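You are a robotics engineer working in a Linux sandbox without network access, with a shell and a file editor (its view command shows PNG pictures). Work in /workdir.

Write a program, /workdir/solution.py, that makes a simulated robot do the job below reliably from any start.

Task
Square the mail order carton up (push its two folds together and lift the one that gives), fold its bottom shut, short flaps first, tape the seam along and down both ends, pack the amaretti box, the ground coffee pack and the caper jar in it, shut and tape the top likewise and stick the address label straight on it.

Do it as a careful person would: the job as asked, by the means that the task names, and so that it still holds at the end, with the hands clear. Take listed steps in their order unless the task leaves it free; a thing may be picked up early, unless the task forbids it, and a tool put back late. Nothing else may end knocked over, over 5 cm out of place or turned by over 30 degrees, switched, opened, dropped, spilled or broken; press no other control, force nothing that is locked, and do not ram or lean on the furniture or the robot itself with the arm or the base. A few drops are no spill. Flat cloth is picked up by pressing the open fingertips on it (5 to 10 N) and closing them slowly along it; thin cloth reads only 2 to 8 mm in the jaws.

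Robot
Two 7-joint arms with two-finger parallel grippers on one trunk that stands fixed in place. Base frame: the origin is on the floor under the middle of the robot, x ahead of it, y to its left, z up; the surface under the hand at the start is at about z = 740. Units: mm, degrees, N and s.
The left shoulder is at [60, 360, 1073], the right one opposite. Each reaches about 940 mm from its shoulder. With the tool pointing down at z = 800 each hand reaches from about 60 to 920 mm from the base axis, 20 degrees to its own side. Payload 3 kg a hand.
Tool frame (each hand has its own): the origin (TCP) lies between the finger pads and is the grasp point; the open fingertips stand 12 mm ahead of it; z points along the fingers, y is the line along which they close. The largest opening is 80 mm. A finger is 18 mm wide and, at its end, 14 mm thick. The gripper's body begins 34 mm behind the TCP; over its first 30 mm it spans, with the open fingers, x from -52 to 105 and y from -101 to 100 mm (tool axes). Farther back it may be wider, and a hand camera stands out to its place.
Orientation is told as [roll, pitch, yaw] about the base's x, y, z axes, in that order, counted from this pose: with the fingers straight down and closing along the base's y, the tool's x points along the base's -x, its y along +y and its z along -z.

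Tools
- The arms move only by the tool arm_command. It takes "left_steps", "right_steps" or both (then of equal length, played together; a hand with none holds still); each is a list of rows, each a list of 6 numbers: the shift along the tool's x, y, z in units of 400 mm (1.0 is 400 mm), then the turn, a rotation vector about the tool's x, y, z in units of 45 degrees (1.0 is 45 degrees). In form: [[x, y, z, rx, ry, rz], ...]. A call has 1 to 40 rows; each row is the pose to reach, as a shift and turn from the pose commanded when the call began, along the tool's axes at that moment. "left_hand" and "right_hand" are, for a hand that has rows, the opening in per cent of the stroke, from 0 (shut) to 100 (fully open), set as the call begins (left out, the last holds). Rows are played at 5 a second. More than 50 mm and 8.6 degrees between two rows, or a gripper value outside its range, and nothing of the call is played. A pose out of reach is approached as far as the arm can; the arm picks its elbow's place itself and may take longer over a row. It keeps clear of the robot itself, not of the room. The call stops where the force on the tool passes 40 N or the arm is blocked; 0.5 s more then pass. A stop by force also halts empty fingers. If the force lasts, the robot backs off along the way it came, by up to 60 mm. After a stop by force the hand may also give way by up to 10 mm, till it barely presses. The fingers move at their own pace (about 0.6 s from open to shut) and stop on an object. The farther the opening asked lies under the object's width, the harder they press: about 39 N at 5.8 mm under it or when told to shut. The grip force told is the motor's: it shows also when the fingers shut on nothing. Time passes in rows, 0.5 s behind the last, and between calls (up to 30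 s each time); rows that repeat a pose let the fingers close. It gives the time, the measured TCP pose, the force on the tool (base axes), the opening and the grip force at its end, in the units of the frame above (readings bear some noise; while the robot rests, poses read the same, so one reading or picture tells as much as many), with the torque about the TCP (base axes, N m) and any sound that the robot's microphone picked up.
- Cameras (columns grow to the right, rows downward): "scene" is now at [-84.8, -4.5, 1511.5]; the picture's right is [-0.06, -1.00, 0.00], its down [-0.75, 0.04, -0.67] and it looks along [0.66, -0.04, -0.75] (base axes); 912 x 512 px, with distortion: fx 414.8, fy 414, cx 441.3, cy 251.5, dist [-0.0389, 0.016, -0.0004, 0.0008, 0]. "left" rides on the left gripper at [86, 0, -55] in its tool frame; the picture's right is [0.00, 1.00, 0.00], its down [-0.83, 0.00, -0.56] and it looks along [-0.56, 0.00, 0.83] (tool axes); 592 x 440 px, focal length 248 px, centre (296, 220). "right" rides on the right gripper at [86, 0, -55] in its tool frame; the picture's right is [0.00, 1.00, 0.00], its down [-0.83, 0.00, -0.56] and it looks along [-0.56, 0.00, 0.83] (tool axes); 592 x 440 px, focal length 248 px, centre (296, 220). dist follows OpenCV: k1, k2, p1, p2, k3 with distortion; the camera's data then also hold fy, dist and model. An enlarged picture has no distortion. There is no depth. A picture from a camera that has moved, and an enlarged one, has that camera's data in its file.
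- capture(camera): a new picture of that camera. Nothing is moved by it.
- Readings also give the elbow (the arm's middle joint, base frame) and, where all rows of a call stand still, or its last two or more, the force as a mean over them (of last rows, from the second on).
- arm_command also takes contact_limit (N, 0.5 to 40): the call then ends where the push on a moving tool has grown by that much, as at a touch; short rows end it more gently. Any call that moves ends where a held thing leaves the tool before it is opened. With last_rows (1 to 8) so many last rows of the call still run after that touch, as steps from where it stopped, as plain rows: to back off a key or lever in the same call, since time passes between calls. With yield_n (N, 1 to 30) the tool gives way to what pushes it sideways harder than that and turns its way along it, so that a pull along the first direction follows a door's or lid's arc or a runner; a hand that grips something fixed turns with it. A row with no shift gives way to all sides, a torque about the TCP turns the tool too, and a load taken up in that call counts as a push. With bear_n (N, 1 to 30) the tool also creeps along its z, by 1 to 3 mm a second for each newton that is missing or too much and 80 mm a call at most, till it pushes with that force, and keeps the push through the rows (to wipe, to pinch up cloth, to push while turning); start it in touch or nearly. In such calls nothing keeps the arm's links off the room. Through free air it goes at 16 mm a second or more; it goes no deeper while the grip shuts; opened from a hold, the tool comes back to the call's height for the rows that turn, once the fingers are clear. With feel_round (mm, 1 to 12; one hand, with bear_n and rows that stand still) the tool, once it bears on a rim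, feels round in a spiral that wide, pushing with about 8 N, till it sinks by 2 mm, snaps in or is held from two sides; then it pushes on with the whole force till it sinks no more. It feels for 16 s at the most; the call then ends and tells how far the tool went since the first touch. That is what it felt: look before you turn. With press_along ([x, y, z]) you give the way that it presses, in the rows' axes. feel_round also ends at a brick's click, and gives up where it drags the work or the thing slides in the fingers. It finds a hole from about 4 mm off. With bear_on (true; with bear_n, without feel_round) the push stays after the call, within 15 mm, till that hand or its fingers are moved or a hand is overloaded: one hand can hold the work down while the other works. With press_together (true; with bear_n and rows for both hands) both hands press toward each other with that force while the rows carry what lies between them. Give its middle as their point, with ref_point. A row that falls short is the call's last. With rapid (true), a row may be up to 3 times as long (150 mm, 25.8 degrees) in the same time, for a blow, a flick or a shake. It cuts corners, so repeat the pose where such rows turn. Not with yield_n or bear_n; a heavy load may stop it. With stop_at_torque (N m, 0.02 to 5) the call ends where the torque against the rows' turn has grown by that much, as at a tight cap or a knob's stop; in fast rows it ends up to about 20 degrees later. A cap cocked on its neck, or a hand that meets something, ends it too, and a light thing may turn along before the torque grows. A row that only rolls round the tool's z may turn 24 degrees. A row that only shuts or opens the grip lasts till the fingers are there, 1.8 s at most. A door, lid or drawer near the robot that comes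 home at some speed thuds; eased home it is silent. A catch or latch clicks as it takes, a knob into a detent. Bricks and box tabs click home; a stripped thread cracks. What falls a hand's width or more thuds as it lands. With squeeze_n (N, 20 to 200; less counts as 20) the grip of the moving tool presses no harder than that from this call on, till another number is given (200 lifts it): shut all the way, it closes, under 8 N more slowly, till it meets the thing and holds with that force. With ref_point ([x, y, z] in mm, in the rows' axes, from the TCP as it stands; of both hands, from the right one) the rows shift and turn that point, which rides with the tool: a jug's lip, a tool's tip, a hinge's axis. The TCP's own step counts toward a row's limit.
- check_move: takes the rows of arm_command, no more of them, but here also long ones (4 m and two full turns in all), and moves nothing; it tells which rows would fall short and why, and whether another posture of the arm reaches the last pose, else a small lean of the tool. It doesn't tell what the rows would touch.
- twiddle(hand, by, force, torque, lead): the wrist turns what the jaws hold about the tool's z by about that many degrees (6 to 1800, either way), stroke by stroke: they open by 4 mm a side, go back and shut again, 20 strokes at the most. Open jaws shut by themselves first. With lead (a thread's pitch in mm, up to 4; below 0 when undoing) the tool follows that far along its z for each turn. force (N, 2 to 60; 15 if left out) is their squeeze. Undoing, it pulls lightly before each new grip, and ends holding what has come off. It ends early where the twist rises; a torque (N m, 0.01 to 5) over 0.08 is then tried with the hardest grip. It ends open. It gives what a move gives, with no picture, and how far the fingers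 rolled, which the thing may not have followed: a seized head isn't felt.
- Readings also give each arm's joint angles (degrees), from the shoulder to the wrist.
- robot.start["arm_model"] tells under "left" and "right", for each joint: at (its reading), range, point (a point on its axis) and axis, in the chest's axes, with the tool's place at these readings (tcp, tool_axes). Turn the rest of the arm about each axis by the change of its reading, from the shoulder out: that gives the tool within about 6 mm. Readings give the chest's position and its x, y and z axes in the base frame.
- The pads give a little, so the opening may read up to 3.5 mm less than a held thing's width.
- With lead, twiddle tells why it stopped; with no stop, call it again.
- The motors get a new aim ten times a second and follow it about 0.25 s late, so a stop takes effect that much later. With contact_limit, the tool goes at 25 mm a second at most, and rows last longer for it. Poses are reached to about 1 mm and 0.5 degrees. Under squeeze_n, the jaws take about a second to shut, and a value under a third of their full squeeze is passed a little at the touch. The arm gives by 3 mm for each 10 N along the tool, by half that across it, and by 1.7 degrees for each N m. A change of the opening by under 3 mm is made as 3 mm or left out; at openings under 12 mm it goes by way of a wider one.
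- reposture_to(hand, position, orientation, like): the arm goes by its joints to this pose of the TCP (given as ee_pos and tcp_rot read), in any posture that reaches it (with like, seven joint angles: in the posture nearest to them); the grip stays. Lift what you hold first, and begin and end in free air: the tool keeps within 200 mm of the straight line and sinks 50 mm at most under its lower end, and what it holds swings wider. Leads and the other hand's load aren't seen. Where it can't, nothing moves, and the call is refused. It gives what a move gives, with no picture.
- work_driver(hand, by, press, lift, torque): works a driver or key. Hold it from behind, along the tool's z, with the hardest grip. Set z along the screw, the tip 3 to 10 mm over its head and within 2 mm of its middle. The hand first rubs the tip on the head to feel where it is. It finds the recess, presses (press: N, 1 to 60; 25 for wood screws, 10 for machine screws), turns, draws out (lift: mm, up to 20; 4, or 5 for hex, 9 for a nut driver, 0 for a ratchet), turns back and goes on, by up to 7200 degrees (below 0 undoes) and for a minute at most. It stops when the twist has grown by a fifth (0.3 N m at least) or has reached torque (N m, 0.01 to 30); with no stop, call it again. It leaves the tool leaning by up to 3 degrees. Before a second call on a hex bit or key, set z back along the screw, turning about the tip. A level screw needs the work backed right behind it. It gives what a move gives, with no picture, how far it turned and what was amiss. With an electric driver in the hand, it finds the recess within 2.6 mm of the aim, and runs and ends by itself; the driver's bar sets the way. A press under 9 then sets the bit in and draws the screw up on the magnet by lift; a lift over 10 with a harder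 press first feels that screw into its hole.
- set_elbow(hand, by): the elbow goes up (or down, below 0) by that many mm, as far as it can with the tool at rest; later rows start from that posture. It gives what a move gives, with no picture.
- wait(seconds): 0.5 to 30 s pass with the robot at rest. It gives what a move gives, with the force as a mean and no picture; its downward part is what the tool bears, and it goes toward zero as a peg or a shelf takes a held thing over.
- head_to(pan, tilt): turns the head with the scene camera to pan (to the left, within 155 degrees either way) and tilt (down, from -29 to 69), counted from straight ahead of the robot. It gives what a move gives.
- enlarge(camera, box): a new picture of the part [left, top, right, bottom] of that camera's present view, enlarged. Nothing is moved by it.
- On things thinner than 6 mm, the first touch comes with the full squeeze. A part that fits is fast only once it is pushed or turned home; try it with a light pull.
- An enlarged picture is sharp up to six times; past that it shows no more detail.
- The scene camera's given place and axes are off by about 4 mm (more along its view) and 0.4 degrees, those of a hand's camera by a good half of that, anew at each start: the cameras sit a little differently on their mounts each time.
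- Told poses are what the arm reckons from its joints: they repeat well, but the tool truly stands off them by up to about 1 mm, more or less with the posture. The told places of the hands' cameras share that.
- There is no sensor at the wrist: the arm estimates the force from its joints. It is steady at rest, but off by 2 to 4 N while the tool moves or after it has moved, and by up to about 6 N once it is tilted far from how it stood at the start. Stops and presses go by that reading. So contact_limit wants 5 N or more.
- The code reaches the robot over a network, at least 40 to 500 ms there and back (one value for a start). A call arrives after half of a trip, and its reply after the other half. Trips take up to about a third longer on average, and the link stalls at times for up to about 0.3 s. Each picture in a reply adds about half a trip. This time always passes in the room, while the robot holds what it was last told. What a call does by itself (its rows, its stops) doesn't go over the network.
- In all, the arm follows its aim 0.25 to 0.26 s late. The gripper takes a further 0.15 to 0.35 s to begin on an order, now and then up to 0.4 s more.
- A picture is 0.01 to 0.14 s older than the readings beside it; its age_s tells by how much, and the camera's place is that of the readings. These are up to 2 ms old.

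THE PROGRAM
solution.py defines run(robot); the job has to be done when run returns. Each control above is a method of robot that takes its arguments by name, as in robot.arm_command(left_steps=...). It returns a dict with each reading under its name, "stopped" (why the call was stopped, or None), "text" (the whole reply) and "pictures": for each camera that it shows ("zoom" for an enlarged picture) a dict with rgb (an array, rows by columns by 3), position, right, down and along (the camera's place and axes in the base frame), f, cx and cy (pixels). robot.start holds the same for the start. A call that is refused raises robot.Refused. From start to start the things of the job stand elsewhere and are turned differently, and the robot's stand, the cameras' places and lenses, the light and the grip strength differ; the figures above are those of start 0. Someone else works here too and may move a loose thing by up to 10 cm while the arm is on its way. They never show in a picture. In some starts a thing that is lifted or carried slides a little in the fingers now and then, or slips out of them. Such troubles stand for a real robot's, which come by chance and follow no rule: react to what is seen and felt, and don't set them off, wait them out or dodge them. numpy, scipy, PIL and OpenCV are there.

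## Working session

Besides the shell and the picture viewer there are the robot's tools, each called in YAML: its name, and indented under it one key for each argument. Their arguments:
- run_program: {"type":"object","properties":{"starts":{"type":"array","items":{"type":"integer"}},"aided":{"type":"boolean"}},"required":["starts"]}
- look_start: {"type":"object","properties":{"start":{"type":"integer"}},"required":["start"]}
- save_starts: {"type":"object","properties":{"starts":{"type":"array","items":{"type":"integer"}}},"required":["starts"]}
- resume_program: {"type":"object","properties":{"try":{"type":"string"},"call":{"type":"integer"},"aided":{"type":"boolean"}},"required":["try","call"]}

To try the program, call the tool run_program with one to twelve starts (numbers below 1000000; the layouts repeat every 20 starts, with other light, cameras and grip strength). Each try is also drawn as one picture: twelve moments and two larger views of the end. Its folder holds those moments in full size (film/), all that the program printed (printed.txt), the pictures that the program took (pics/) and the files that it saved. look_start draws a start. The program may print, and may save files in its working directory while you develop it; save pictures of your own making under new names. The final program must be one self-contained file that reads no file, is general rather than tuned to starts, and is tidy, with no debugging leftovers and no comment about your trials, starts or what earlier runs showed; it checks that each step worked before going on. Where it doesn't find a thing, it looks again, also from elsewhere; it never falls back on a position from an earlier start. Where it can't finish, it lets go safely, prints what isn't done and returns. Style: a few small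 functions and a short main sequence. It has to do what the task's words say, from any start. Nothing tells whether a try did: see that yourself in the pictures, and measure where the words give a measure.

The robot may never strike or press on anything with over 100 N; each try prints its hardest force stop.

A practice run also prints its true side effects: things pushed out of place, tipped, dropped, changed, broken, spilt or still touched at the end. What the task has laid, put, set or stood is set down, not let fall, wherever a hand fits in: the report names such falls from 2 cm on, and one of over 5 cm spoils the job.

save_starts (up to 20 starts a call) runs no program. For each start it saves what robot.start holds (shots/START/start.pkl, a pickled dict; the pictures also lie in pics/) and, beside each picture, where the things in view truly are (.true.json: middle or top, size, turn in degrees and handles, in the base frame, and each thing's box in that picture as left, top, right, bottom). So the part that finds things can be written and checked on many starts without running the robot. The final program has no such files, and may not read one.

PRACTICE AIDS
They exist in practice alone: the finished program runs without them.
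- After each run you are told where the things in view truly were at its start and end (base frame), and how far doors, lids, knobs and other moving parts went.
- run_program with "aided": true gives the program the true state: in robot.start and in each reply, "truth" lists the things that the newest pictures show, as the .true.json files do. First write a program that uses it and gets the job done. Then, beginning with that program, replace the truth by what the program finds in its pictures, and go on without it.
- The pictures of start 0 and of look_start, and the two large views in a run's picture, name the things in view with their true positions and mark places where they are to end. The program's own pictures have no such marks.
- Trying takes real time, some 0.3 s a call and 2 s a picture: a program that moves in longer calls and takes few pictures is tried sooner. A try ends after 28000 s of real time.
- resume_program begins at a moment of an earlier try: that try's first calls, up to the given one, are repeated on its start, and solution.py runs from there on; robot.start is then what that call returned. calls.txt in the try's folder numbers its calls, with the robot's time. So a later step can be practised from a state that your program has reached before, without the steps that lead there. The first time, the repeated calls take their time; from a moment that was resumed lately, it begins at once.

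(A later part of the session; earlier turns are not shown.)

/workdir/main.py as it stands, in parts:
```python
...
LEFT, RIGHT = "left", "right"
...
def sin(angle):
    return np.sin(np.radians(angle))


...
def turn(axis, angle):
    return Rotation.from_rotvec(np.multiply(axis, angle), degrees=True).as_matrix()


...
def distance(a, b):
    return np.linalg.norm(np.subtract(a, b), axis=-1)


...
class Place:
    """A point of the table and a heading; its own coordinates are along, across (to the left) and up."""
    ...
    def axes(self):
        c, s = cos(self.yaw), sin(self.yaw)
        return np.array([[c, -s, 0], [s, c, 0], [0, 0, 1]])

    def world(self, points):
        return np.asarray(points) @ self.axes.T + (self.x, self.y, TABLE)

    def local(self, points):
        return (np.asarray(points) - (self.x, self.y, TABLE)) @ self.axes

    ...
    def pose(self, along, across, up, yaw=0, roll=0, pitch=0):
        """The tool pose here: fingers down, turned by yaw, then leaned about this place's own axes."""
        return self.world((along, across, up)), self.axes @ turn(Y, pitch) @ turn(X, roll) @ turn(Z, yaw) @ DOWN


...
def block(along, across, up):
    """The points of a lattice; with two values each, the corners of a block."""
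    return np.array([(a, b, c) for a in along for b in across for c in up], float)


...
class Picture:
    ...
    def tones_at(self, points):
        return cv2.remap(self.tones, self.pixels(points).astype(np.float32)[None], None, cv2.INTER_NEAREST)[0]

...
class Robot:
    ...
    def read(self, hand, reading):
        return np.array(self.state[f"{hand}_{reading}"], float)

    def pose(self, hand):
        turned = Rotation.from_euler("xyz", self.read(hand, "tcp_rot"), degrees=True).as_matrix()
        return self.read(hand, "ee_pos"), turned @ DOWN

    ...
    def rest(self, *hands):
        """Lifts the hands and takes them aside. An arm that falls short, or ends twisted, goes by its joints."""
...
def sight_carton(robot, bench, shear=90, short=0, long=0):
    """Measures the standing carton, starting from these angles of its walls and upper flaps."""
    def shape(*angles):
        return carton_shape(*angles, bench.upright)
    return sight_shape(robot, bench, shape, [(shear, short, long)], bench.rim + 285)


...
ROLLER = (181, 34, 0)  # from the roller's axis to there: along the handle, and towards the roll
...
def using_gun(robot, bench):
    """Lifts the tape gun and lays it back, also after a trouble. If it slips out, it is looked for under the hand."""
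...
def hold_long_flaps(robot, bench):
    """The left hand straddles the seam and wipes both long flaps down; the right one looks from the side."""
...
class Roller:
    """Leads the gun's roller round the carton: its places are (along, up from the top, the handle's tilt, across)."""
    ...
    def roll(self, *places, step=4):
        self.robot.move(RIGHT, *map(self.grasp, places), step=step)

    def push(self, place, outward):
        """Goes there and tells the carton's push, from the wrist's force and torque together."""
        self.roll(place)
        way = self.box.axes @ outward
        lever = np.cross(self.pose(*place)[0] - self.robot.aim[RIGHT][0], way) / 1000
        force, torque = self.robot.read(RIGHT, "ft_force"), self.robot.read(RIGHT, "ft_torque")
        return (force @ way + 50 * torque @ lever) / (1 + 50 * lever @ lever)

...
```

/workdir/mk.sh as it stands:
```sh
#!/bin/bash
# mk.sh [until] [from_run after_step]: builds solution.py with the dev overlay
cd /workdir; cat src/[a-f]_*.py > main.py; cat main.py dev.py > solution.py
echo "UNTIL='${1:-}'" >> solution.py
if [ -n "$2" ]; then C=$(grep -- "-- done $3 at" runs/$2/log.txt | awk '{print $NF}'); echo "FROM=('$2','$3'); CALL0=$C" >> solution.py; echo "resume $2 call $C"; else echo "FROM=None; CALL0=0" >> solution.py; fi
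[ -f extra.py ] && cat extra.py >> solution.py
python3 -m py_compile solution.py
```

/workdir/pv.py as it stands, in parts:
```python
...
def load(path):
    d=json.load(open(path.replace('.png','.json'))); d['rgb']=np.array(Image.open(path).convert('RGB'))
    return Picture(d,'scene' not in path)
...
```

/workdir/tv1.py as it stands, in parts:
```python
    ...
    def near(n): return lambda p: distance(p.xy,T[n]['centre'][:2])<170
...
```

```bash
cd /workdir; cat tv3.py; cat pv.py; cat tl.sh; cat src/d_plan.py | sed -n 1,230p
```

```text
exec(open('pv.py').read())
import re,glob
for run in sys.argv[1:]:
    L=open('runs/%s/log.txt'%run).read().split('\n'); box=None; rim=187
    for i,l in enumerate(L):
        if l.startswith('== tape_top'): rim=112
        m=re.match(r'\s+saw carton \((\S+) (\S+) (\S+)\)',l)
        if m: box=Place(*map(float,m.groups()))
        if 'is_taped' in l and 'picture' in L[i+1]:
            n=int(re.match(r'\[(\d+)',L[i+1]).group(1)); p=load('runs/%s/p%03d_right.png'%(run,n))
            end=np.sign(box.local(p.origin)[0])
            def tone(ac):
                px=p.pixels(box.world(block([end*115],ac,rim-np.arange(12,36,3)))).astype(np.float32)[None]
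                return cv2.remap(p.tones,px,None,cv2.INTER_LINEAR)[0].reshape(len(ac),-1,3).mean(0)
            a,b=tone((-12,-4,4,12)),tone((-50,-40,40,50)); d=a-b
            print(run,n,rim,int(end),'wall',b.mean(0).round(2),'d',d.mean(0).round(2),'rb',(d[:,0]-d[:,1]).round(2))
import json,glob,sys
from PIL import Image
exec(''.join(open(f'/workdir/src/{f}.py').read() for f in ('a_geometry','b_vision','c_motion','d_plan','e_steps')))
np.set_printoptions(precision=2,suppress=True,linewidth=200)
def load(path):
    d=json.load(open(path.replace('.png','.json'))); d['rgb']=np.array(Image.open(path).convert('RGB'))
    return Picture(d,'scene' not in path)
PAL={'card':(200,160,90),'red':(255,0,0),'green':(0,200,0),'gold':(255,255,0),'white':(255,255,255),'table':(70,70,90),'tape':(255,120,0)}
def classes(p):
    o=np.zeros(p.open.shape+(3,),np.uint8)
    for c in PAL: o[p.mask(c)]=PAL.get(c,(0,255,255))
    return o
#!/bin/bash
# tl.sh run step: compact tape log (push, opening)
sed -n "/^== $2/,/^-- done $2/p" /workdir/runs/$1*/log.txt | python3 -c "
import sys,re
o='';last=None;line=''
for l in sys.stdin:
    m=re.search(r' o(\d+\.\d) g',l)
    if m and ' r p' in l: o=m.group(1)
    m=re.match(r'\s+push (\S+) at \((.*)\) \[(.*)\]',l)
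    if m:
        f=[float(v) for v in m.group(3).split()]
        if m.group(2)!=last: line+='\n (%s):'%m.group(2); last=m.group(2)
        line+=' %s@%.1f'%(m.group(1),f[2] if last.startswith('103') else f[0])+('' if float(o)<22.25 else '(o%s)'%o[1:])
    elif 'TROUBLE' in l or 'saw carton' in l or 'shows tape' in l or 'stopped' in l: line+='\n'+l.strip()[:200]; last=None
print(line)"


# ---------------------------------------------------------------- where things are, and where to work

SHOULDER = {LEFT: (60, 360), RIGHT: (60, -360)}
REACH = 775  # from the shoulder, with the fingers down
CARRY = 230  # the TCP's height over the table with goods in the hand


@dataclass
class Bench:
    """What is known of the table and the things on it."""
    front: float
    left: float
    leaflet: np.ndarray
    carton: Place
    gun: Place
    label: Place
    goods: dict
    spot: Place = None  # where the carton is closed
    stray_gun: Place = None  # where the gun lies since it slipped out of the hand
    upright: bool = False  # its bottom is no longer up

    @property
    def rim(self):
        """The height of the upper flaps' creases."""
        return WALL if self.upright else FLAP + WALL

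    def feeder_points(self):
        return self.label.world(np.r_[patch((-42, 85), (-60, 60)), patch((-57, -42), (-38, 38))])

    def gun_points(self):
        parts = disc(54, [0], 36, 10), patch((-153, -22), (-28, -6)), patch((90, 153), (-62, -15))
        return self.gun.world(np.concatenate(parts))

    def low_points(self, without):
        """The feeder and the other goods."""
        others = [good_points(name, place) for name, place in self.goods.items() if name != without]
        return np.concatenate([self.feeder_points(), *others])


def good_points(name, place):
    length, width, _ = GOODS[name][1]
    if name == "caper jar":
        return place.world(disc(width / 2, [0]))
    return place.world(patch((-length / 2, length / 2), (-width / 2, width / 2)))


def spare_reach(hand, place, along=0, across=0):
    return REACH - distance(place.world((along, across, 0))[:2], SHOULDER[hand])


def within_reach(hand, place, up):
    """The place itself, or the nearest one that the hand can get over at that height."""
    way, limit = place.xy - SHOULDER[hand], np.sqrt((REACH - 56) ** 2 - (up - 100) ** 2) + 75
    return Place(*(SHOULDER[hand] + way * min(1, limit / np.linalg.norm(way))), place.yaw)


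def search(finder, what, robot, hand, near, up):
    """Finds a thing with a hand's camera: from over where it should be, then from round about."""
    for along, across in ((0, 0), (-90, 0), (0, 110), (0, -110), (60, 0)):
        with suppress(OutOfReach):
            robot.move(hand, within_reach(hand, near.moved(along, across), up).pose(0, 0, up))
            if (found := finder(robot.picture(hand))) is not None:
                return found
    raise Trouble(f"the {what} is not to be seen")


def within(place, radius):
    return lambda other: distance(other.xy, place.xy) < radius


def sight_flat_carton(robot, near, yaw=0):
    def finder(picture):
        return find_flat_carton(picture, within(near, 200))
    return search(finder, "flat carton", robot, RIGHT, Place(near.x, near.y, yaw).moved(-10), 370)


def calibrate(robot, near):
    """Sights the flat carton from opposite sides: half the difference is the error of the right hand's camera."""
    first = sight_flat_carton(robot, near)
    second = sight_flat_carton(robot, first, yaw=180)
    error = np.r_[first.xy - second.xy, 0] / 2
    require(np.linalg.norm(error) < 10, "the flat carton has been moved")
    robot.camera_error[RIGHT] += error @ DOWN
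    return Place(*(first.xy - error[:2]), first.yaw)


def sight_shape(robot, bench, shape, guesses, up):
    """Fits shape(*angles) to the carton from that high over it. Keeps its place and gives the angles."""
    def finder(picture):
        mask = picture.carton_mask(bench.upright)
        fits = [picture.fit(mask, shape, bench.carton, angles, step=16) for angles in guesses]
        place, fitted, match = max(fits, key=lambda fit: fit[2])
        return (place, fitted) if match > 0.76 else None
    viewpoint = Place(*bench.carton.xy, wrap(bench.carton.yaw, 90)).moved(-55)
    bench.carton, fitted = search(finder, "carton", robot, RIGHT, viewpoint, up)
    return fitted


def sight_carton(robot, bench, shear=90, short=0, long=0):
    """Measures the standing carton, starting from these angles of its walls and upper flaps."""
    def shape(*angles):
        return carton_shape(*angles, bench.upright)
    return sight_shape(robot, bench, shape, [(shear, short, long)], bench.rim + 285)


def survey(robot):
    """Looks the table over with the head's camera, whose aim is checked by a hand's."""
    for pan, tilt in ((-10, 48), (-20, 42), (5, 42)):
        robot.rest(LEFT, RIGHT)
        robot.call("head_to", pan=pan, tilt=tilt)
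        picture = robot.picture("scene")
        front, left, _ = find_table(picture)

        def on_table(place):
            return front < place.x < front + 620 and -1000 < place.y < left

        rough = find_flat_carton(picture, on_table)
        if rough is None:
            continue
        carton = calibrate(robot, rough)
        rays = [place.world(8 * Z) - picture.origin for place in (rough, carton)]
        error = np.cross(*rays) / np.prod(np.linalg.norm(rays, axis=1))
        picture.axes = picture.axes @ Rotation.from_rotvec(error).as_matrix().T
        goods = {name: find_good(picture, name, lambda place: on_table(place) and place.y > carton.y) for name in GOODS}
        gun = find_gun(picture, lambda place: on_table(place) and place.y < carton.y)
        label = find_label(picture, on_table)
        if None not in (gun, label, *goods.values()):
            return Bench(*find_table(picture), carton, gun, label, goods)
    raise Trouble("not all the things of the job are to be seen")


def askew(spot):
    """The spot turned as far as the arms allow: the tape gun needs that at the carton's near end."""
    return Place(spot.x, spot.y, min(24, 25 + (spot.x + spot.y - 350) / 15, 25 - (spot.x - 550) / 6))


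def choose_spot(bench):
    """A place for the carton with room round it, that both arms and the tape gun can work."""
    feeder, gun = bench.feeder_points(), bench.gun_points()

    def merit(spot):
        wrist = distance(askew(spot).world((-390, -195, 0))[:2], SHOULDER[RIGHT])  # as it tapes the near end
        room = min(spare_reach(LEFT, spot, 53, 15), spare_reach(LEFT, spot, 0, -43), (wrist - 210) / 3,
                   max(spare_reach(LEFT, spot, 189) + 60, spare_reach(RIGHT, askew(spot), 189) + 35),
                   spot.x - bench.front - 90,
                   gap(bench.leaflet, spot, (-165, 165), (-120, 120)),
                   gap(feeder, spot, (-115, 115), (-215, 215)), gap(feeder, spot, (0, 190), (-40, 40)),
                   gap(gun, spot, (-100, 100), (-190, 190)))
        return min(room, 12) - 0.04 * distance(spot.xy, (555, -170))

    places = (Place(x, y) for x in range(480, 660, 5) for y in range(-260, -40, 5))
    return max((place.moved(yaw=min(15, askew(place).yaw)) for place in places), key=merit)


def opening_zones(start, flat):
    """The rectangles that the flat carton slides through, and that the hands need at its folds."""
    slide = [(place, (-188, 188), (-134, 134)) for place in between(start, flat, 5)[1:]]
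    hands = [(flat, sorted((side * 185, side * out)), (-half, half))
             for side in (1, -1) for out, half in ((245, 103), (322, 15))]
    return slide + hands


def choose_flat_place(bench, tolerance):
    """Where the flat carton has room to be opened and stood up; its own place if that is nearly as good."""
    start = bench.carton
    fixed = np.concatenate([bench.feeder_points(), bench.gun_points(), bench.leaflet])

    def merit(flat):
        wrist = flat.world((0, 376, 0))  # as the left hand takes the carton by its bottom flap
        reach = spare_reach(LEFT, flat, 205), spare_reach(LEFT, flat) + 55, spare_reach(LEFT, flat, 0, 111)
        room = min(min(reach) + 20, flat.x - bench.front - 80, wrist[0] - 155, 3 * (35 - abs(flat.yaw - 87)))
        if room > -10:
            room = min(room, *(gap(fixed, *zone) for zone in opening_zones(start, flat)))
        return min(room, 25) - 0.01 * distance(flat.xy, (570, -215)) - 0.1 * abs(flat.yaw - 90)

    places = (Place(x, y, yaw) for x in range(510, 680, 15) for y in range(-345, -60, 15) for yaw in range(60, 116, 5))
    best = max(places, key=merit)
    return start if merit(start) > min(merit(best) - tolerance, 10) else best


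def grasp_room(bench, name, grasp, boxed):
    """The room for a hand at this grasp; boxed: with the open carton at its spot."""
    half = GOODS[name][1][1] / 2 + 33
    room = gap(bench.low_points(name), grasp, (-9, 9), (-half, half))
    if boxed:
        carton = bench.spot.world(patch((-118, 118), (-143, 143)))
        room = min(room, gap(carton, grasp, (-20, 20), (-101, 101)), gap(carton, grasp, (-110, 54), (-16, 16)))
    return room


def choose_grasp(bench, name, hand, boxed=False):
    """The best place for the hand over one of the goods, and the room it has."""
    place, is_round, boxed = bench.goods[name], name == "caper jar", boxed or bench.upright
    yaws = [yaw for yaw in place.yaw + np.arange(-360, 361, 15 if is_round else 180) if -200 < SIDE[hand] * yaw < 45]
    shifts = [0] if boxed or is_round else range(-36, 37, 6)
    best = max((Place(*place.moved(shift).xy, yaw) for shift in shifts for yaw in yaws),
               key=lambda grasp: min(grasp_room(bench, name, grasp, boxed), 15)
               - 0.15 * distance(grasp.xy, place.xy) - 0.01 * abs(SIDE[hand] * grasp.yaw + 45))
    return best, grasp_room(bench, name, best, boxed)


def choose_hand(place):
    return LEFT if spare_reach(LEFT, place) > min(spare_reach(RIGHT, place), -5) else RIGHT


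def choose_parking(bench, name, hand, zones):
    """A free place for one of the goods, out of these zones."""
    others = bench.low_points(name)

    def merit(place):
        own = good_points(name, place)
        room = min(spare_reach(LEFT, place) - 40, spare_reach(hand, place) + 15,
                   place.x - bench.front - 60, bench.left - place.y - 60,
                   grasp_room(bench, name, place, True), gap(others, place, (-70, 70), (-70, 70)),
                   gap(bench.leaflet, place, (-130, 130), (-130, 130)), *(gap(own, *zone) for zone in zones))
        return min(room, 25) - 0.02 * distance(place.xy, bench.goods[name].xy)

    places = (Place(x, y, yaw) for x in range(400, 800, 30) for y in range(40, 420, 30) for yaw in (0, -90))
    return max(places, key=merit)
```

```bash
cd /workdir; cat src/a_geometry.py; cat kin.py
```

```text
"""Sets up a mail order carton, packs it, tapes it and labels it. Lengths are in mm, angles in degrees."""
from contextlib import contextmanager, suppress
from dataclasses import dataclass

import cv2
import numpy as np
from scipy.spatial.transform import Rotation

X, Y, Z = np.eye(3)
LEFT, RIGHT = "left", "right"
SIDE = {LEFT: 1, RIGHT: -1}
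DOWN = np.diag([-1.0, 1.0, -1.0])  # tool axes with the fingers down, closing along y
TABLE = 740
TIP = 12  # from the TCP to the fingertips

# The carton: half its length and width between the creases, its walls' and flaps' height.
LENGTH, WIDTH, WALL, FLAP = 112, 76.5, 112, 75
GOODS = {  # colour, size, and the opening to ask for a grip that leaves no dent
    "amaretti box": ("red", (100, 52, 50), 47.5),
    "ground coffee pack": ("green", (90, 48, 45), 41),
    "caper jar": ("gold", (52, 52, 60), 34),
}


class Trouble(Exception):
    """A step did not go as it should."""


class OutOfReach(Trouble):
    """An arm fell short of its aim."""


class GivenUp(Exception):
    """A step went wrong time and again."""


def require(condition, complaint):
    if not condition:
        raise Trouble(complaint)


# ---------------------------------------------------------------- geometry

def sin(angle):
    return np.sin(np.radians(angle))


def cos(angle):
    return np.cos(np.radians(angle))


def wrap(angle, period=360, around=0):
    return (angle - around + period / 2) % period - period / 2 + around


def turn(axis, angle):
    return Rotation.from_rotvec(np.multiply(axis, angle), degrees=True).as_matrix()


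def rotvec(matrix):
    return Rotation.from_matrix(matrix).as_rotvec(degrees=True)


def distance(a, b):
    return np.linalg.norm(np.subtract(a, b), axis=-1)


@dataclass(frozen=True)
class Place:
    """A point of the table and a heading; its own coordinates are along, across (to the left) and up."""
    x: float
    y: float
    yaw: float = 0.0

    @property
    def xy(self):
        return np.array([self.x, self.y])

    @property
    def axes(self):
        c, s = cos(self.yaw), sin(self.yaw)
        return np.array([[c, -s, 0], [s, c, 0], [0, 0, 1]])

    def world(self, points):
        return np.asarray(points) @ self.axes.T + (self.x, self.y, TABLE)

    def local(self, points):
        return (np.asarray(points) - (self.x, self.y, TABLE)) @ self.axes

    def moved(self, along=0, across=0, yaw=0):
        return Place(*self.world((along, across, 0))[:2], self.yaw + yaw)

    def pose(self, along, across, up, yaw=0, roll=0, pitch=0):
        """The tool pose here: fingers down, turned by yaw, then leaned about this place's own axes."""
        return self.world((along, across, up)), self.axes @ turn(Y, pitch) @ turn(X, roll) @ turn(Z, yaw) @ DOWN


def between(a, b, count):
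    return [Place(*values) for values in np.linspace((a.x, a.y, a.yaw), (b.x, b.y, b.yaw), count)]


def offset(pose, shift=(0, 0, 0), tool=(0, 0, 0)):
    """The pose shifted along the base's axes and along its own."""
    return pose[0] + shift + pose[1] @ tool, pose[1]


def block(along, across, up):
    """The points of a lattice; with two values each, the corners of a block."""
    return np.array([(a, b, c) for a in along for b in across for c in up], float)


def disc(radius, up, along=0, across=0):
    return np.array([(along + radius * cos(a), across + radius * sin(a), z) for a in range(0, 360, 15) for z in up])


def patch(along, across):
    """Points spread over a rectangle."""
    return block(*(np.linspace(a, b, int((b - a) / 12) + 2) for a, b in (along, across)), [0])


def gap(points, place, along, across):
    """How far the nearest of the points lies outside a rectangle of that place (below 0: inside)."""
    low, high = np.transpose([along, across])
    out = np.abs(place.local(points)[:, :2] - (low + high) / 2) - (high - low) / 2
    return (np.linalg.norm(np.maximum(out, 0), axis=1) + np.minimum(out.max(axis=1), 0)).min()


# ---------------------------------------------------------------- shapes, each a list of convex parts

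def carton_shape(shear, short=0, long=0, upright=False):
    """The standing carton, its upper flaps folded in by these angles; upright: on its shut bottom."""
    base, lower = (2, 90) if upright else (FLAP, 0)
    slant = np.array([cos(shear), sin(shear), 0])
    parts = []
    for side in (1, -1):
        end = side * (LENGTH - 2) * X, (WIDTH - 4) * slant, side * np.cross(slant, Z), short, 4
        flank = side * WIDTH * slant, (LENGTH - 3.5) * X, side * Y, long, 0
        for middle, half, out, upper, sunk in (end, flank):
            corners = middle + block((-1, 1), (-1.7, 1.7), [0]) @ (half, out, Z)
            sheets = [(base + sunk, FLAP * (-cos(lower) * Z - sin(lower) * out)),
                      (base, WALL * Z),
                      (base + WALL - sunk, FLAP * (cos(upper) * Z - sin(upper) * out))]
            parts += [np.r_[corners, corners + extent] + level * Z for level, extent in sheets]
    return parts


def lying_shape(shear):
    """The carton on its front wall; the bottom flaps point across, the left fold lies ahead."""
    rest = np.array([0, -FLAP - WALL / 2, WIDTH * sin(shear) + 3.5])
    return [part @ turn(X, 90) + rest for part in carton_shape(shear)]


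def middle_height(tip):
    """Of the carton with its bottom shut, tipped so far from bottom up."""
    return 94.7 * abs(cos(tip)) + 114 * abs(sin(tip))


def tipped_shape(tip):
    tip = 90 * round(tip / 90)
    return [(part - middle_height(0) * Z) @ turn(Y, -tip) + middle_height(tip) * Z for part in carton_shape(90, 90, 90)]


def good_shape(name):
    length, width, height = GOODS[name][1]
    if name == "caper jar":
        return [disc(19.5, (height - 9, height))]  # its lid
    return [block((-length / 2, length / 2), (-width / 2, width / 2), (0, height))]


def label_shape(up):
    return [block((-57, 57), (-38, 38), [up])]


GUN_SHAPE = [disc(35, [56], 36.5, 10), block((-153, -22), (-27.5, -7.5), (9, 37))]  # its red hub and handle
import pickle,numpy as np
from scipy.spatial.transform import Rotation as Rot
AM=pickle.load(open('/workdir/shots/0/start.pkl','rb'))['arm_model']
CH=np.array([0,0,1072.8])
def rod(a,t):
    K=np.array([[0,-a[2],a[1]],[a[2],0,-a[0]],[-a[1],a[0],0]]); return np.eye(3)+np.sin(t)*K+(1-np.cos(t))*K@K
class Arm:
    def __init__(s,h):
        m=AM[h]; s.at=np.array(m['at']); s.rg=np.array(m['range']); s.pt=np.array(m['point'])+CH
        s.ax=np.array(m['axis']); s.ax/=np.linalg.norm(s.ax,axis=1)[:,None]; s.tcp=np.array(m['tcp'])+CH; s.R=np.array(m['tool_axes']).T
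    def fk(s,q):
        R=np.eye(3); t=np.zeros(3); P=[];A=[]
        for i in range(7):
            p=R@s.pt[i]+t; a=R@s.ax[i]; P.append(p); A.append(a)
            M=rod(a,np.radians(q[i]-s.at[i])); R=M@R; t=M@(t-p)+p
        return R@s.tcp+t,R@s.R,np.array(P),np.array(A)
    def ik(s,p,R,q,it=60,null=0.1):
        q=np.array(q,float); mid=s.rg.mean(1); hw=(s.rg[:,1]-s.rg[:,0])/2
        for k in range(it):
            p1,R1,P,A=s.fk(q); e=np.r_[(p-p1)/300,Rot.from_matrix(R@R1.T).as_rotvec()]
            J=np.r_[np.cross(A,p1-P).T/300,A.T]; Ji=J.T@np.linalg.inv(J@J.T+1e-3*np.eye(6))
            u=(q-mid)/hw; g=-null*u**5*(k<it-8)
            d=Ji@e+(np.eye(7)-Ji@J)@g; d*=min(1,.3/(np.abs(d).max()+1e-9))
            q=np.clip(q+np.degrees(d),s.rg[:,0]+1,s.rg[:,1]-1)
        p1,R1,P,A=s.fk(q)
        return q,np.linalg.norm(p-p1)+3*np.degrees(Rot.from_matrix(R@R1.T).magnitude()),P
    def margin(s,q): return np.minimum(q-s.rg[:,0],s.rg[:,1]-q).min()
    def track(s,poses,q=None,show=True):
        from lib0 import lerp,angle
        q=s.at if q is None else q; a=s.fk(q)[:2]; worst=(0,999)
        for b in poses:
            b=(np.array(b[0],float),b[1]); n=int(max(1,np.linalg.norm(b[0]-a[0])/40,angle(a[1],b[1])/8)); m=999;E=0
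            for k in range(1,n+1):
                q,e,P=s.ik(*lerp(a,b,k/n),q,14); m=min(m,s.margin(q)); E=max(E,e)
            if show: print('  p',b[0].round(),'q',q.round(),'err %.0f margin %.0f'%(E,m),'elbow',P[3].round(),'wrist',P[4].round())
            a=b
        return q
ARM={h:Arm(h) for h in ('left','right')}
```

```bash
cd /workdir; cat > tends.py <<'EOF'
from pv import *
import re
rows=[]
for f in sorted(sum((glob.glob('runs/%s*/log.txt'%g) for g in sys.argv[1:]),[])):
    run=f[5:-8]; log=open(f).read()
    for part in log.split('\n== ')[1:] if not log.startswith('== ') else ('\n'+log).split('\n== ')[1:]:
        st=part.split('\n')[0]
        if not st.startswith('tape'): continue
        rim=187 if 'bottom' in st else 112
        for k,att in enumerate(part.split('!! TROUBLE')):
            P=re.findall(r'push (\S+) at \((-?\d+), (-?\d+), (-?\d+)\)',att)
            far=[float(p[0]) for p in P if int(p[1])>110]; near=[float(p[0]) for p in P if int(p[1])<-110]
            if not near: continue
            tilt=P[-1][3]; g=re.findall(r'run_tape.* o2\d\.\d g(\d+)',att)[:1]
            L=att.split('\n'); box=None; ends={}
            for i,l in enumerate(L[:-1]):
                m=re.match(r'\s+saw carton \((\S+) (\S+) (\S+)\)',l)
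                if m: box=Place(*map(float,m.groups()))
                if 'is_taped' in l and 'picture' in L[i+1]:
                    n=int(re.match(r'\[(\d+)',L[i+1]).group(1)); p=load('runs/%s/p%03d_right.png'%(run,n))
                    end=int(np.sign(box.local(p.origin)[0])); d=np.arange(10,70,2)
                    a,b=(p.tones_at(box.world(block([end*115],(-o,o),rim-d))).reshape(2,-1,4).mean(0) for o in (8,45))
                    on=distance(a[:,:2],b[:,:2])>0.055
                    ends[end]=''.join('#' if o else '.' for o in on)
            if len(ends)<2: continue
            print('%-12s %-3s %d g%s far'%(run,st[5:8],k,g[0]),np.round(np.array(far[-5:])-np.mean(far[:3]),1),ends[1],'near',tilt,np.round(np.array(near[-6:])-np.mean(near[:3]),1),ends[-1])
EOF
python3 tends.py 07 08 | sed 's/  */ /g' | awk '{g=$4; sub("g","",g); if (g<=27) print}' | sort -k4,4 | cut -c1-190
```

```text
074_start29 bot 0 g20 far [4. 3.9 3.8 3.8 3.2] #####################......... near 74 [4.4 3.7 3.8 3.9 4.4 4.8] #############################.
084_start41 bot 0 g20 far [3.8 4.1 3.3 3.2 3.5] ################.............. near 50 [3. 2.8 2.5 1.9 1.5 2.7] ..............................
084_start41 bot 1 g20 far [3.5 3.7 3.9 4. 4.4] ################.............. near 50 [3.2 3.2 3.8 3.2 2.8 3.6] ..............................
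084_start41 bot 2 g20 far [3.6 3.5 3.6 3.5 3.4] ################.............. near 50 [3.6 3.7 3. 3.4 3.5 3.1] ..............................
084_start71 bot 0 g20 far [3.9 3.5 3.2 3.3 3.5] .............................. near 62 [4.4 3. 3.1 2.8 2.9 2.2] ..............................
084_start71 bot 1 g20 far [3.6 3.8 4.3 3.7 3.6] .............................. near 62 [2.8 2. 2.2 3.1 2.6 2.8] ..............................
084_start71 bot 2 g20 far [3.5 3.5 3.7 3.4 3.6] .............................. near 68 [3.9 3. 4. 3.8 4.7 3.4] ##########################....
084_start71 bot 3 g20 far [3.3 3.3 3.2 3.2 3.4] .............................. near 68 [4.1 3.8 3.5 3.7 3.9 4.2] #########################.....
074_start29 top 0 g21 far [2.8 3.5 4.1 2.9 3.3] ############################## near 74 [4.7 5. 2.3 4.3 4.6 4.5] ##############################
074_start45 top 0 g21 far [3.6 4.4 4.5 4.6 4.3] ############################## near 74 [5.8 5.8 6. 2.5 5.2 4.3] ##############################
084_start41 bot 3 g21 far [3.8 3.5 3.5 3.5 3.7] ###########################... near 50 [3.6 3.5 3.3 2.7 3.4 3.3] ..............................
070_start16 bot 2 g22 far [4.5 3.5 3.8 4.3 4.2] ##########################.... near 50 [2.7 2.2 2.7 3.4 3.3 3.3] ###...........................
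074_start45 bot 0 g22 far [4.2 3.9 3.7 3.9 3.4] ############################.. near 74 [4.4 4.1 4.5 4.3 6.2 5.1] ##############################
070_start14 bot 0 g23 far [3.9 3.9 3.3 3.4 3.6] #########################..... near 50 [3.1 2.4 2.9 2.3 2.3 2.7] ##########################....
070_start14 top 0 g23 far [4.6 4. 4.3 4. 3.8] ############################## near 50 [4.2 3. 3.8 3.3 2.4 3.7] ##############################
070_start16 bot 0 g23 far [3.6 3.4 3.8 3.7 4. ] ###########################... near 50 [4.1 3.2 2.6 3. 3.1 3.4] ###...........................
070_start16 bot 1 g23 far [3.8 3.4 4. 3.7 4.1] ###########################... near 50 [3.4 3.8 3.7 3.5 4.5 4. ] ##............................
072_start16 bot 0 g23 far [3.9 3.7 3.6 3.3 3.7] ###########################... near 74 [4.8 3.9 4. 5.2 4.2 4.5] ##############################
072_start7 bot 0 g23 far [4.1 4. 3.6 4. 4.3] ###########################... near 74 [5.7 5.1 5.1 5.6 5.4 5.6] #######################.......
074_start37 top 0 g23 far [4.1 3.7 4.2 3.8 4. ] ############################## near 50 [3.7 4.5 3.3 3.9 4.4 4.3] ##############################
072_start7 top 0 g24 far [4.1 4.4 4.3 4.4 4.4] ############################## near 74 [6.2 5.1 5.3 4.6 4.9 5.1] ##############################
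074_start26 bot 0 g24 far [4.5 3.3 2.9 3.6 4.5] ###############............... near 74 [5. 4.9 5.1 4.7 4.7 5.9] #########################.....
074_start26 top 0 g24 far [3.7 4.3 4. 4.4 4. ] ############################## near 50 [2.5 3.3 3. 2.8 3.6 2.8] ...............###############
074_start26 top 1 g24 far [4. 4. 3.8 3.9 4.2] ############################## near 50 [3.8 3.1 3.2 2.4 2.7 3.9] ................##############
074_start26 top 2 g24 far [4. 3.2 3.4 3.8 3. ] ############################## near 50 [3.2 3.3 3.7 2.7 3.5 3.4] .................#############
074_start37 bot 0 g24 far [4.2 3.7 4.4 4.2 3.8] ##########################.... near 62 [4.6 3.7 3.8 4.2 3.8 3.2] ##############################
074_start58 bot 0 g24 far [3.2 4.1 3.8 4.3 4.3] ############################.. near 74 [6. 5.4 5. 4.6 5.3 5.4] ##############################
074_start58 top 0 g24 far [3.9 3.7 4.1 4.5 4.4] ############################## near 50 [3.2 3.8 3.6 4. 3.5 4. ] ##############################
083_start26 top 1 g24 far [3.5 3.9 3.8 4. 4.7] ############################## near 74 [5.3 3.5 5.9 5.7 4.6 5.8] ##############################
070_start15 bot 0 g25 far [4.9 3.1 4.2 3.2 3.2] ############################.. near 50 [2.9 3.3 2.5 4.3 2.8 3.4] ..............................
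070_start15 bot 1 g25 far [4.1 3.6 3.9 4.5 3.5] #############################. near 50 [3.3 2.7 3.4 2.7 4. 4.6] ..............................
072_start15 top 0 g25 far [4.5 3.5 4. 4.1 4.9] ############################## near 74 [0.4 2.7 5.6 6.1 4.7 5.6] ##############################
072_start18 bot 0 g25 far [4.2 3.9 4.7 3.8 4.3] ##############................ near 74 [4.9 4.4 6. 3.1 6.3 4.9] ###########################...
084_start59 bot 0 g25 far [4.2 4. 3.9 3.6 4.4] ############################## near 74 [5.3 4. 4.3 5.6 4.5 5.5] ########################......
070_start15 bot 2 g26 far [4. 3.9 3.5 4.7 4.5] ############################.. near 50 [3.8 3.3 3.6 4.4 4.2 4. ] ..............................
072_start15 bot 2 g26 far [4.3 4.4 4.9 4.1 4.8] #############################. near 74 [5.6 4.1 4.8 4.6 4.3 7. ] ##########################....
084_start32 bot 0 g26 far [4.5 4.4 3.6 4.6 3.9] ############################.. near 74 [6.1 4.5 5. 4.9 5.2 5.5] ##############################
084_start59 top 0 g26 far [3.7 3.9 3.7 3.9 4.2] ############################## near 74 [6.3 5.1 5.8 7. 4.8 6.5] ##############################
073_start20 bot 0 g27 far [4.3 4.6 4.2 4.2 5. ] #########################..... near 74 [5.1 4.6 5.8 5.8 5.9 4.7] #########################.....
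073_start20 top 0 g27 far [4. 3.9 4.1 4.2 4.3] ############################## near 56 [4.7 4.2 3.4 4.6 4.1 4.4] ##############################
084_start32 top 0 g27 far [4.9 3.8 4.7 4.1 4.2] ############################## near 74 [5.7 4.4 5.2 6.2 5.8 6.2] ##############################
```

```bash
cd /workdir; for f in runs/0[78]*/log.txt; do s=$(echo $f | sed 's/.*start//; s/\/log.txt//'); g=$(grep -m3 -oE "run_tape.* o22\.[0-9] g[0-9]+" $f | tail -1 | grep -oE "[0-9]+$"); [ -n "$g" ] && echo "$s $g"; done | sort -n -u -k1,1 | sort -n -k2 | awk '{printf "%s:%s ", $1,$2}'
```

```text
29:20 71:20 41:21 16:22 45:22 37:23 58:23 7:23 14:24 26:24 18:25 15:26 32:26 59:26 20:28 11:29 12:29 40:29 1:32 36:34 27:35 30:35 34:36 38:36 39:36 62:36 13:37 33:37 44:37 0:38 23:38 28:39 48:39 19:41 46:41 21:42 31:42 42:42 17:43 22:44 51:44 57:44 
```

```bash
cd /workdir; ls runs/084_start71/*.png | sed -n 1,60p | tr '\n' ' '; grep -n "saw tape gun" -B1 runs/084_start40/log.txt | cut -c1-100; python3 - <<'EOF'
import cv2,glob,re
L=open('/workdir/runs/084_start40/log.txt').read().split('\n')
ns=[int(re.match(r'\[(\d+)',L[i-2] if 'shows' in L[i-1] else L[i-1]).group(1)) for i,l in enumerate(L) if 'saw tape gun' in l]
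print(ns)
a=cv2.imread('/workdir/runs/084_start40/p%03d_right.png'%ns[0]); b=cv2.imread('/workdir/runs/084_start40/p%03d_right.png'%(ns[0]+4))
import numpy as np
cv2.imwrite('/workdir/v/m.png',np.hstack([cv2.resize(a[60:330,170:430],None,fx=3.26,fy=3.26,interpolation=cv2.INTER_CUBIC)[:880],cv2.resize(b,None,fx=2,fy=2,interpolation=cv2.INTER_CUBIC)]))
EOF
```

```text
runs/084_start71/film.png runs/084_start71/p003_scene.png runs/084_start71/p005_right.png runs/084_start71/p007_right.png runs/084_start71/p009_right.png runs/084_start71/p012_left.png runs/084_start71/p014_left.png runs/084_start71/p027_right.png runs/084_start71/p030_left.png runs/084_start71/p032_left.png runs/084_start71/p045_right.png runs/084_start71/p048_right.png runs/084_start71/p050_right.png runs/084_start71/p063_right.png runs/084_start71/p069_right.png runs/084_start71/p071_right.png runs/084_start71/p073_right.png runs/084_start71/p086_right.png runs/084_start71/p088_right.png runs/084_start71/p101_right.png runs/084_start71/p103_right.png runs/084_start71/p115_right.png runs/084_start71/p117_right.png runs/084_start71/p128_right.png runs/084_start71/p130_right.png runs/084_start71/p138_right.png runs/084_start71/p140_right.png runs/084_start71/p148_right.png runs/084_start71/p150_right.png runs/084_start71/p160_right.png runs/084_start71/p162_right.png runs/084_start71/p170_right.png runs/084_start71/p174_right.png runs/084_start71/p260_right.png runs/084_start71/p261_right.png runs/084_start71/p263_right.png runs/084_start71/p265_right.png runs/084_start71/p266_scene.png runs/084_start71/p274_right.png runs/084_start71/p284_right.png runs/084_start71/p286_right.png runs/084_start71/p294_right.png runs/084_start71/p298_right.png runs/084_start71/p385_right.png runs/084_start71/p386_right.png runs/084_start71/p388_right.png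 runs/084_start71/p390_right.png runs/084_start71/p391_scene.png runs/084_start71/p399_right.png runs/084_start71/p409_right.png runs/084_start71/p411_right.png runs/084_start71/p419_right.png runs/084_start71/p423_right.png runs/084_start71/p510_right.png runs/084_start71/p511_right.png runs/084_start71/p513_right.png runs/084_start71/p515_right.png runs/084_start71/p516_scene.png runs/084_start71/p524_right.png runs/084_start71/p534_right.png 162-   shows red 1.00 (10)
163:   saw tape gun (631.0 -574.2 21.4)   match 0.56
--
456-   shows red 1.00 (10)
457:   saw tape gun (630.9 -572.6 21.6)   match 0.56
[125, 340]
```

View /workdir/v/m.png

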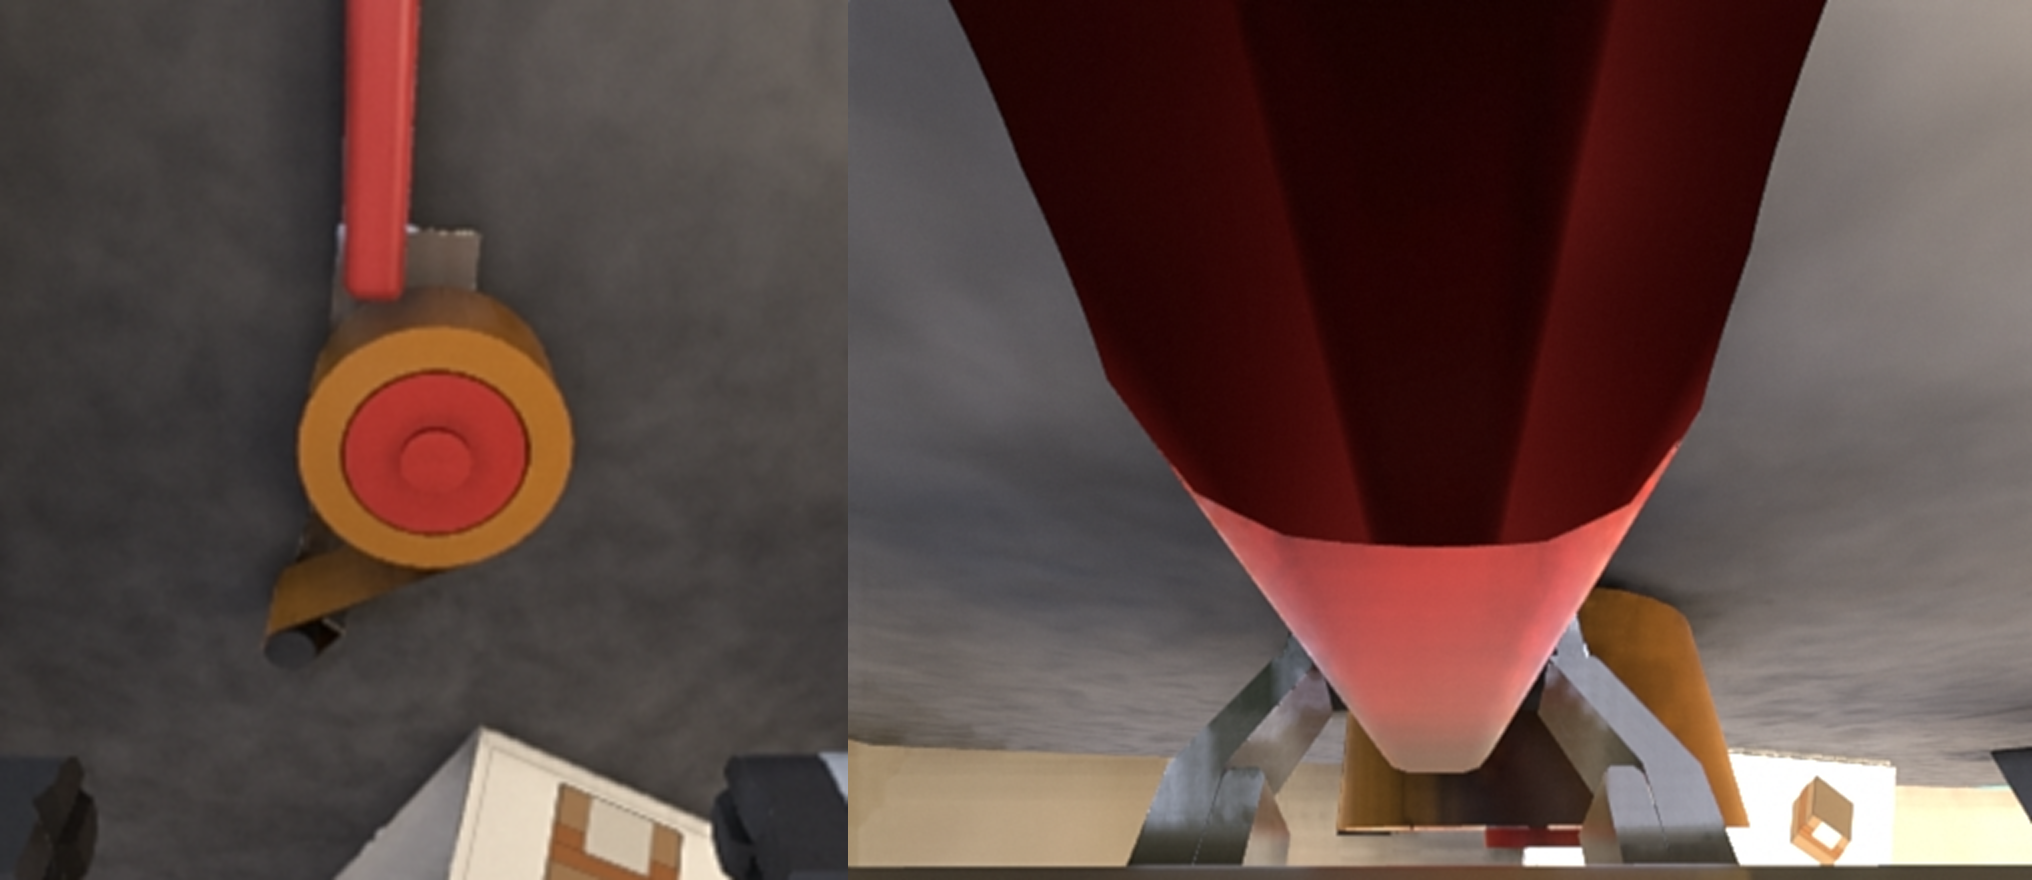

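```bash
cd /workdir
cat > extra.py <<'EOF'
RETRY=False
PROP=18; SKEW=0; SPIN=0
def propped(pose): return pose[0], pose[1] @ turn(Y, -PROP)
_rp=Roller.pose
def _pose(s,*a):
    p,R=_rp(s,*a); return p, turn(Z,SKEW) @ turn(s.box.axes[:,0],SPIN) @ R
Roller.pose=_pose
def tape_bottom(robot, bench):
    global GUN_GRIP, ROLLER, PROP, SKEW, SPIN
    sight_carton(robot, bench, short=90, long=40); robot.rest(RIGHT); hold_long_flaps(robot, bench)
    base=[(0,0,0,0)]
    for gx,gz,prop,tests in [(-40,29,18,base+[(8,0,0,0),(0,10,0,0),(0,-10,0,0),(0,0,1,0),(0,0,-1,0),(0,0,0,12),(0,0,0,-12)]+base),(-34,29,18,base*2),(-34,22,14,base*2),(-34,35,21,base*2),(-36,29,0,base*2),(-34,29,21,base*2)]:
        GUN_GRIP=(gx,-16,gz); ROLLER=(141-gx,34,29-gz); PROP=prop
        try:
          with using_gun(robot, bench):
            r=Roller(robot,bench.carton,bench.rim); rim=bench.rim
            r.roll((40, 80 - rim, 45, -280), (40, 50, 30, -230), (110, 45, 10, -60), (145, 25, 0), step=30)
            r.roll((145,-48,0),step=12)
            for tilt,SKEW,drift,SPIN in tests:
                e=25*abs(sin(SKEW)); P=[]; O=[]
                r.roll((145+e,-48,tilt,20),step=8)
                for k,d in enumerate((140,138,136,134,127,125,123,121,119.5,118,116.5,115,113.5,112)):
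                    P.append(r.push((d+e,-48,tilt,20+drift*max(0,k-5)*1.5),X)); O.append(float(robot.read(RIGHT,'opening')))
                P=np.array(P)-np.mean(P[1:4])
                print((gx,gz,prop),(tilt,SKEW,drift,SPIN),P[4:].round(1),'mean %.2f'%P[-5:].mean(),O[-1])
                r.roll((145+e,-48,tilt,20),step=8)
            SKEW=SPIN=0
            r.roll((145,25,0),(110, 45, 10, -60),(40, 50, 30, -230),step=20)
        except Trouble as t: print(gx,gz,prop,t); SKEW=SPIN=0; robot.rest(RIGHT)
STEPS=STEPS[:7]+(tape_bottom,)
EOF
./mk.sh tape_bottom 084_start41 fold_long_bottom_flaps
```

```text
resume 084_start41 call 154
```

resume_program:
  try: "084_start41"
  call: 154
  aided: true

```text
start 41: the program ran to its end; ended at 891 s after 407 calls; force stops 0; side effects: parcel back bottom is still touched; parcel front bottom is still touched; picture: runs/085_start41/film.png
truly, at the start (base frame, mm): mail order carton middle [522.0, -364.0, 742.0], turned -67.0 degrees; amaretti box middle [505.0, 84.0, 765.0], turned -91.0 degrees; mail order carton inside top [476.0, -384.0, 818.0], turned -67.0 degrees; ground coffee pack middle [533.0, -123.0, 762.0], turned -57.0 degrees; caper jar middle [715.0, -117.0, 770.0], turned 78.0 degrees; address label middle [597.0, 54.0, 815.0], turned -104.0 degrees; label feeder middle [622.0, 48.0, 777.0], turned -104.0 degrees; mail order carton left bottom flap middle [425.0, -367.0, 748.0], turned to 0.0 degrees (shut 90.0, open 0.0); mail order carton front bottom flap middle [435.0, -401.0, 742.0], turned to 0.0 degrees (shut 90.0, open 0.0); mail order carton left wall middle [508.0, -332.0, 748.0], turned to 2.0 degrees (shut 90.0, open 0.0); mail order carton back bottom flap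 middle [494.0, -539.0, 751.0], turned to 0.0 degrees (shut 90.0, open 0.0); mail order carton back wall middle [580.0, -502.0, 751.0], turned to 178.0 degrees (shut 90.0, open 0.0); mail order carton left top flap middle [591.0, -297.0, 748.0], turned to 0.0 degrees (shut 90.0, open 0.0); mail order carton front top flap middle [608.0, -327.0, 742.0], turned to 0.0 degrees (shut 90.0, open 0.0); mail order carton back top flap middle [667.0, -465.0, 751.0], turned to 0.0 degrees (shut 90.0, open 0.0); red tape gun middle [566.0, -731.0, 769.0], turned 34.0 degrees
truly, at the end (base frame, mm): mail order carton middle [448.0, -163.0, 871.0], turned -160.0 degrees; amaretti box middle [430.0, 70.0, 765.0], turned 0.0 degrees; ground coffee pack middle [640.0, 220.0, 762.0], turned 0.0 degrees; caper jar middle [494.0, 220.0, 770.0], turned 34.0 degrees; address label middle [597.0, 54.0, 815.0], turned -104.0 degrees; mail order carton right bottom flap middle [403.0, -263.0, 921.0], turned to 93.3 degrees (shut 90.0, open 0.0); mail order carton right wall middle [367.0, -275.0, 871.0], turned to 87.4 degrees (shut 90.0, open 0.0); mail order carton back bottom flap middle [482.0, -273.0, 927.0], turned to 90.4 degrees (shut 90.0, open 0.0); mail order carton front bottom flap middle [461.0, -198.0, 927.0], turned to 90.4 degrees (shut 90.0, open 0.0); mail order carton back wall middle [495.0, -309.0, 871.0], turned to 92.6 degrees (shut 90.0, open 0.0); mail order carton left bottom flap middle [540.0, -208.0, 921.0], turned to 92.7 degrees (shut 90.0, open 0.0); mail order carton right top flap middle [367.0, -275.0, 782.0], turned to 0.3 degrees (shut 90.0, open 0.0); mail order carton back top flap middle [495.0, -308.0, 778.0], turned to 0.6 degrees (shut 90.0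, open 0.0); mail order carton front top flap middle [448.0, -163.0, 778.0], turned to 0.7 degrees (shut 90.0, open 0.0); mail order carton left wall middle [576.0, -197.0, 871.0], turned to 87.4 degrees (shut 90.0, open 0.0); mail order carton left top flap middle [577.0, -196.0, 782.0], turned to -1.2 degrees (shut 90.0, open 0.0)
truly, parts that move: mail order carton left bottom flap turns from 90 (shut) to 0 (open) degrees: 0 at the start, 0 to 171.7 on the way, 92.7 at the end; mail order carton front bottom flap turns from 90 (shut) to 0 (open) degrees: 0 at the start, -2.2 to 90.4 on the way, 90.4 at the end; mail order carton left wall turns from 90 (shut) to 0 (open) degrees: 2 at the start, 2 to 98.9 on the way, 87.4 at the end; mail order carton back bottom flap turns from 90 (shut) to 0 (open) degrees: 0 at the start, -10.7 to 90.4 on the way, 90.4 at the end; mail order carton back wall turns from 90 (shut) to 0 (open) degrees: 178 at the start, 81.1 to 178 on the way, 92.6 at the end; mail order carton left top flap turns from 90 (shut) to 0 (open) degrees: 0 at the start, -1.4 to 0 on the way, -1.2 at the end; mail order carton front top flap turns from 90 (shut) to 0 (open) degrees: 0 at the start, 0 to 2 on the way, 0.7 at the end; mail order carton back top flap turns from 90 (shut) to 0 (open) degrees: 0 at the start, 0 to 1.5 on the way, 0.6 at the end
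(-40, 29, 18) (0, 0, 0, 0) [1.4 2.3 3.5 4.2 3.8 4.4 4.6 4.5 4.7 4.5] mean 4.53 23.0
(-40, 29, 18) (8, 0, 0, 0) [0.7 2.  2.9 3.1 3.4 3.7 3.9 4.1 3.8 4.1] mean 3.93 22.7
(-40, 29, 18) (0, 10, 0, 0) [-0.2  1.3  2.3  3.3  3.6  3.5  3.7  3.9  4.   4.3] mean 3.89 22.7
(-40, 29, 18) (0, -10, 0, 0) [-0.3  0.6  2.1  2.5  2.8  3.1  2.9  3.1  3.3  3.2] mean 3.12 22.7
(-40, 29, 18) (0, 0, 1, 0) [1.9 2.6 3.2 3.6 3.6 3.7 4.1 4.1 4.1 4.3] mean 4.07 23.0
(-40, 29, 18) (0, 0, -1, 0) [0.7 2.5 3.4 3.8 4.  4.  4.  3.9 3.8 3.7] mean 3.85 22.7
(-40, 29, 18) (0, 0, 0, 12) [1.  1.9 2.7 3.  3.1 2.8 3.1 3.9 4.1 4.3] mean 3.63 23.0
(-40, 29, 18) (0, 0, 0, -12) [1.5 2.3 3.5 4.  4.1 4.  4.1 4.5 4.3 4.5] mean 4.28 23.0
(-40, 29, 18) (0, 0, 0, 0) [1.  2.1 3.2 3.8 3.8 3.9 3.9 4.3 4.3 4.2] mean 4.12 22.7
(-34, 29, 18) (0, 0, 0, 0) [1.  2.2 3.2 3.7 3.7 3.7 3.9 4.1 4.2 4.4] mean 4.06 23.0
(-34, 29, 18) (0, 0, 0, 0) [1.6 2.9 4.  4.1 4.  4.1 4.2 4.3 4.3 4.3] mean 4.24 23.0
(-34, 22, 14) (0, 0, 0, 0) [1.1 2.5 2.9 3.4 3.7 3.8 3.9 4.1 3.9 3.8] mean 3.91 23.0
(-34, 22, 14) (0, 0, 0, 0) [0.9 2.9 4.  4.2 4.2 4.5 4.4 4.5 4.1 4.2] mean 4.35 23.0
(-34, 35, 21) (0, 0, 0, 0) [0.6 2.6 3.2 3.4 3.6 4.1 4.  4.2 4.  4.2] mean 4.09 23.0
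(-34, 35, 21) (0, 0, 0, 0) [0.6 2.7 3.6 4.  4.1 4.4 4.6 4.6 4.5 4.6] mean 4.53 23.0
(-36, 29, 0) (0, 0, 0, 0) [2.6 3.3 3.7 4.3 4.4 4.6 4.7 4.3 4.4 4.4] mean 4.49 23.0
(-36, 29, 0) (0, 0, 0, 0) [2.3 3.3 3.4 3.5 3.7 3.9 3.9 3.8 3.9 4.1] mean 3.94 23.0
(-34, 29, 21) (0, 0, 0, 0) [-0.1  0.7  2.7  3.5  4.   4.1  4.1  4.2  4.4  4.2] mean 4.19 22.7
(-34, 29, 21) (0, 0, 0, 0) [0.4 1.3 2.6 3.6 4.3 4.7 4.9 5.  5.1 5.3] mean 4.99 22.7
reached tape_bottom call 561
clock 890.5 real 1118 s
```

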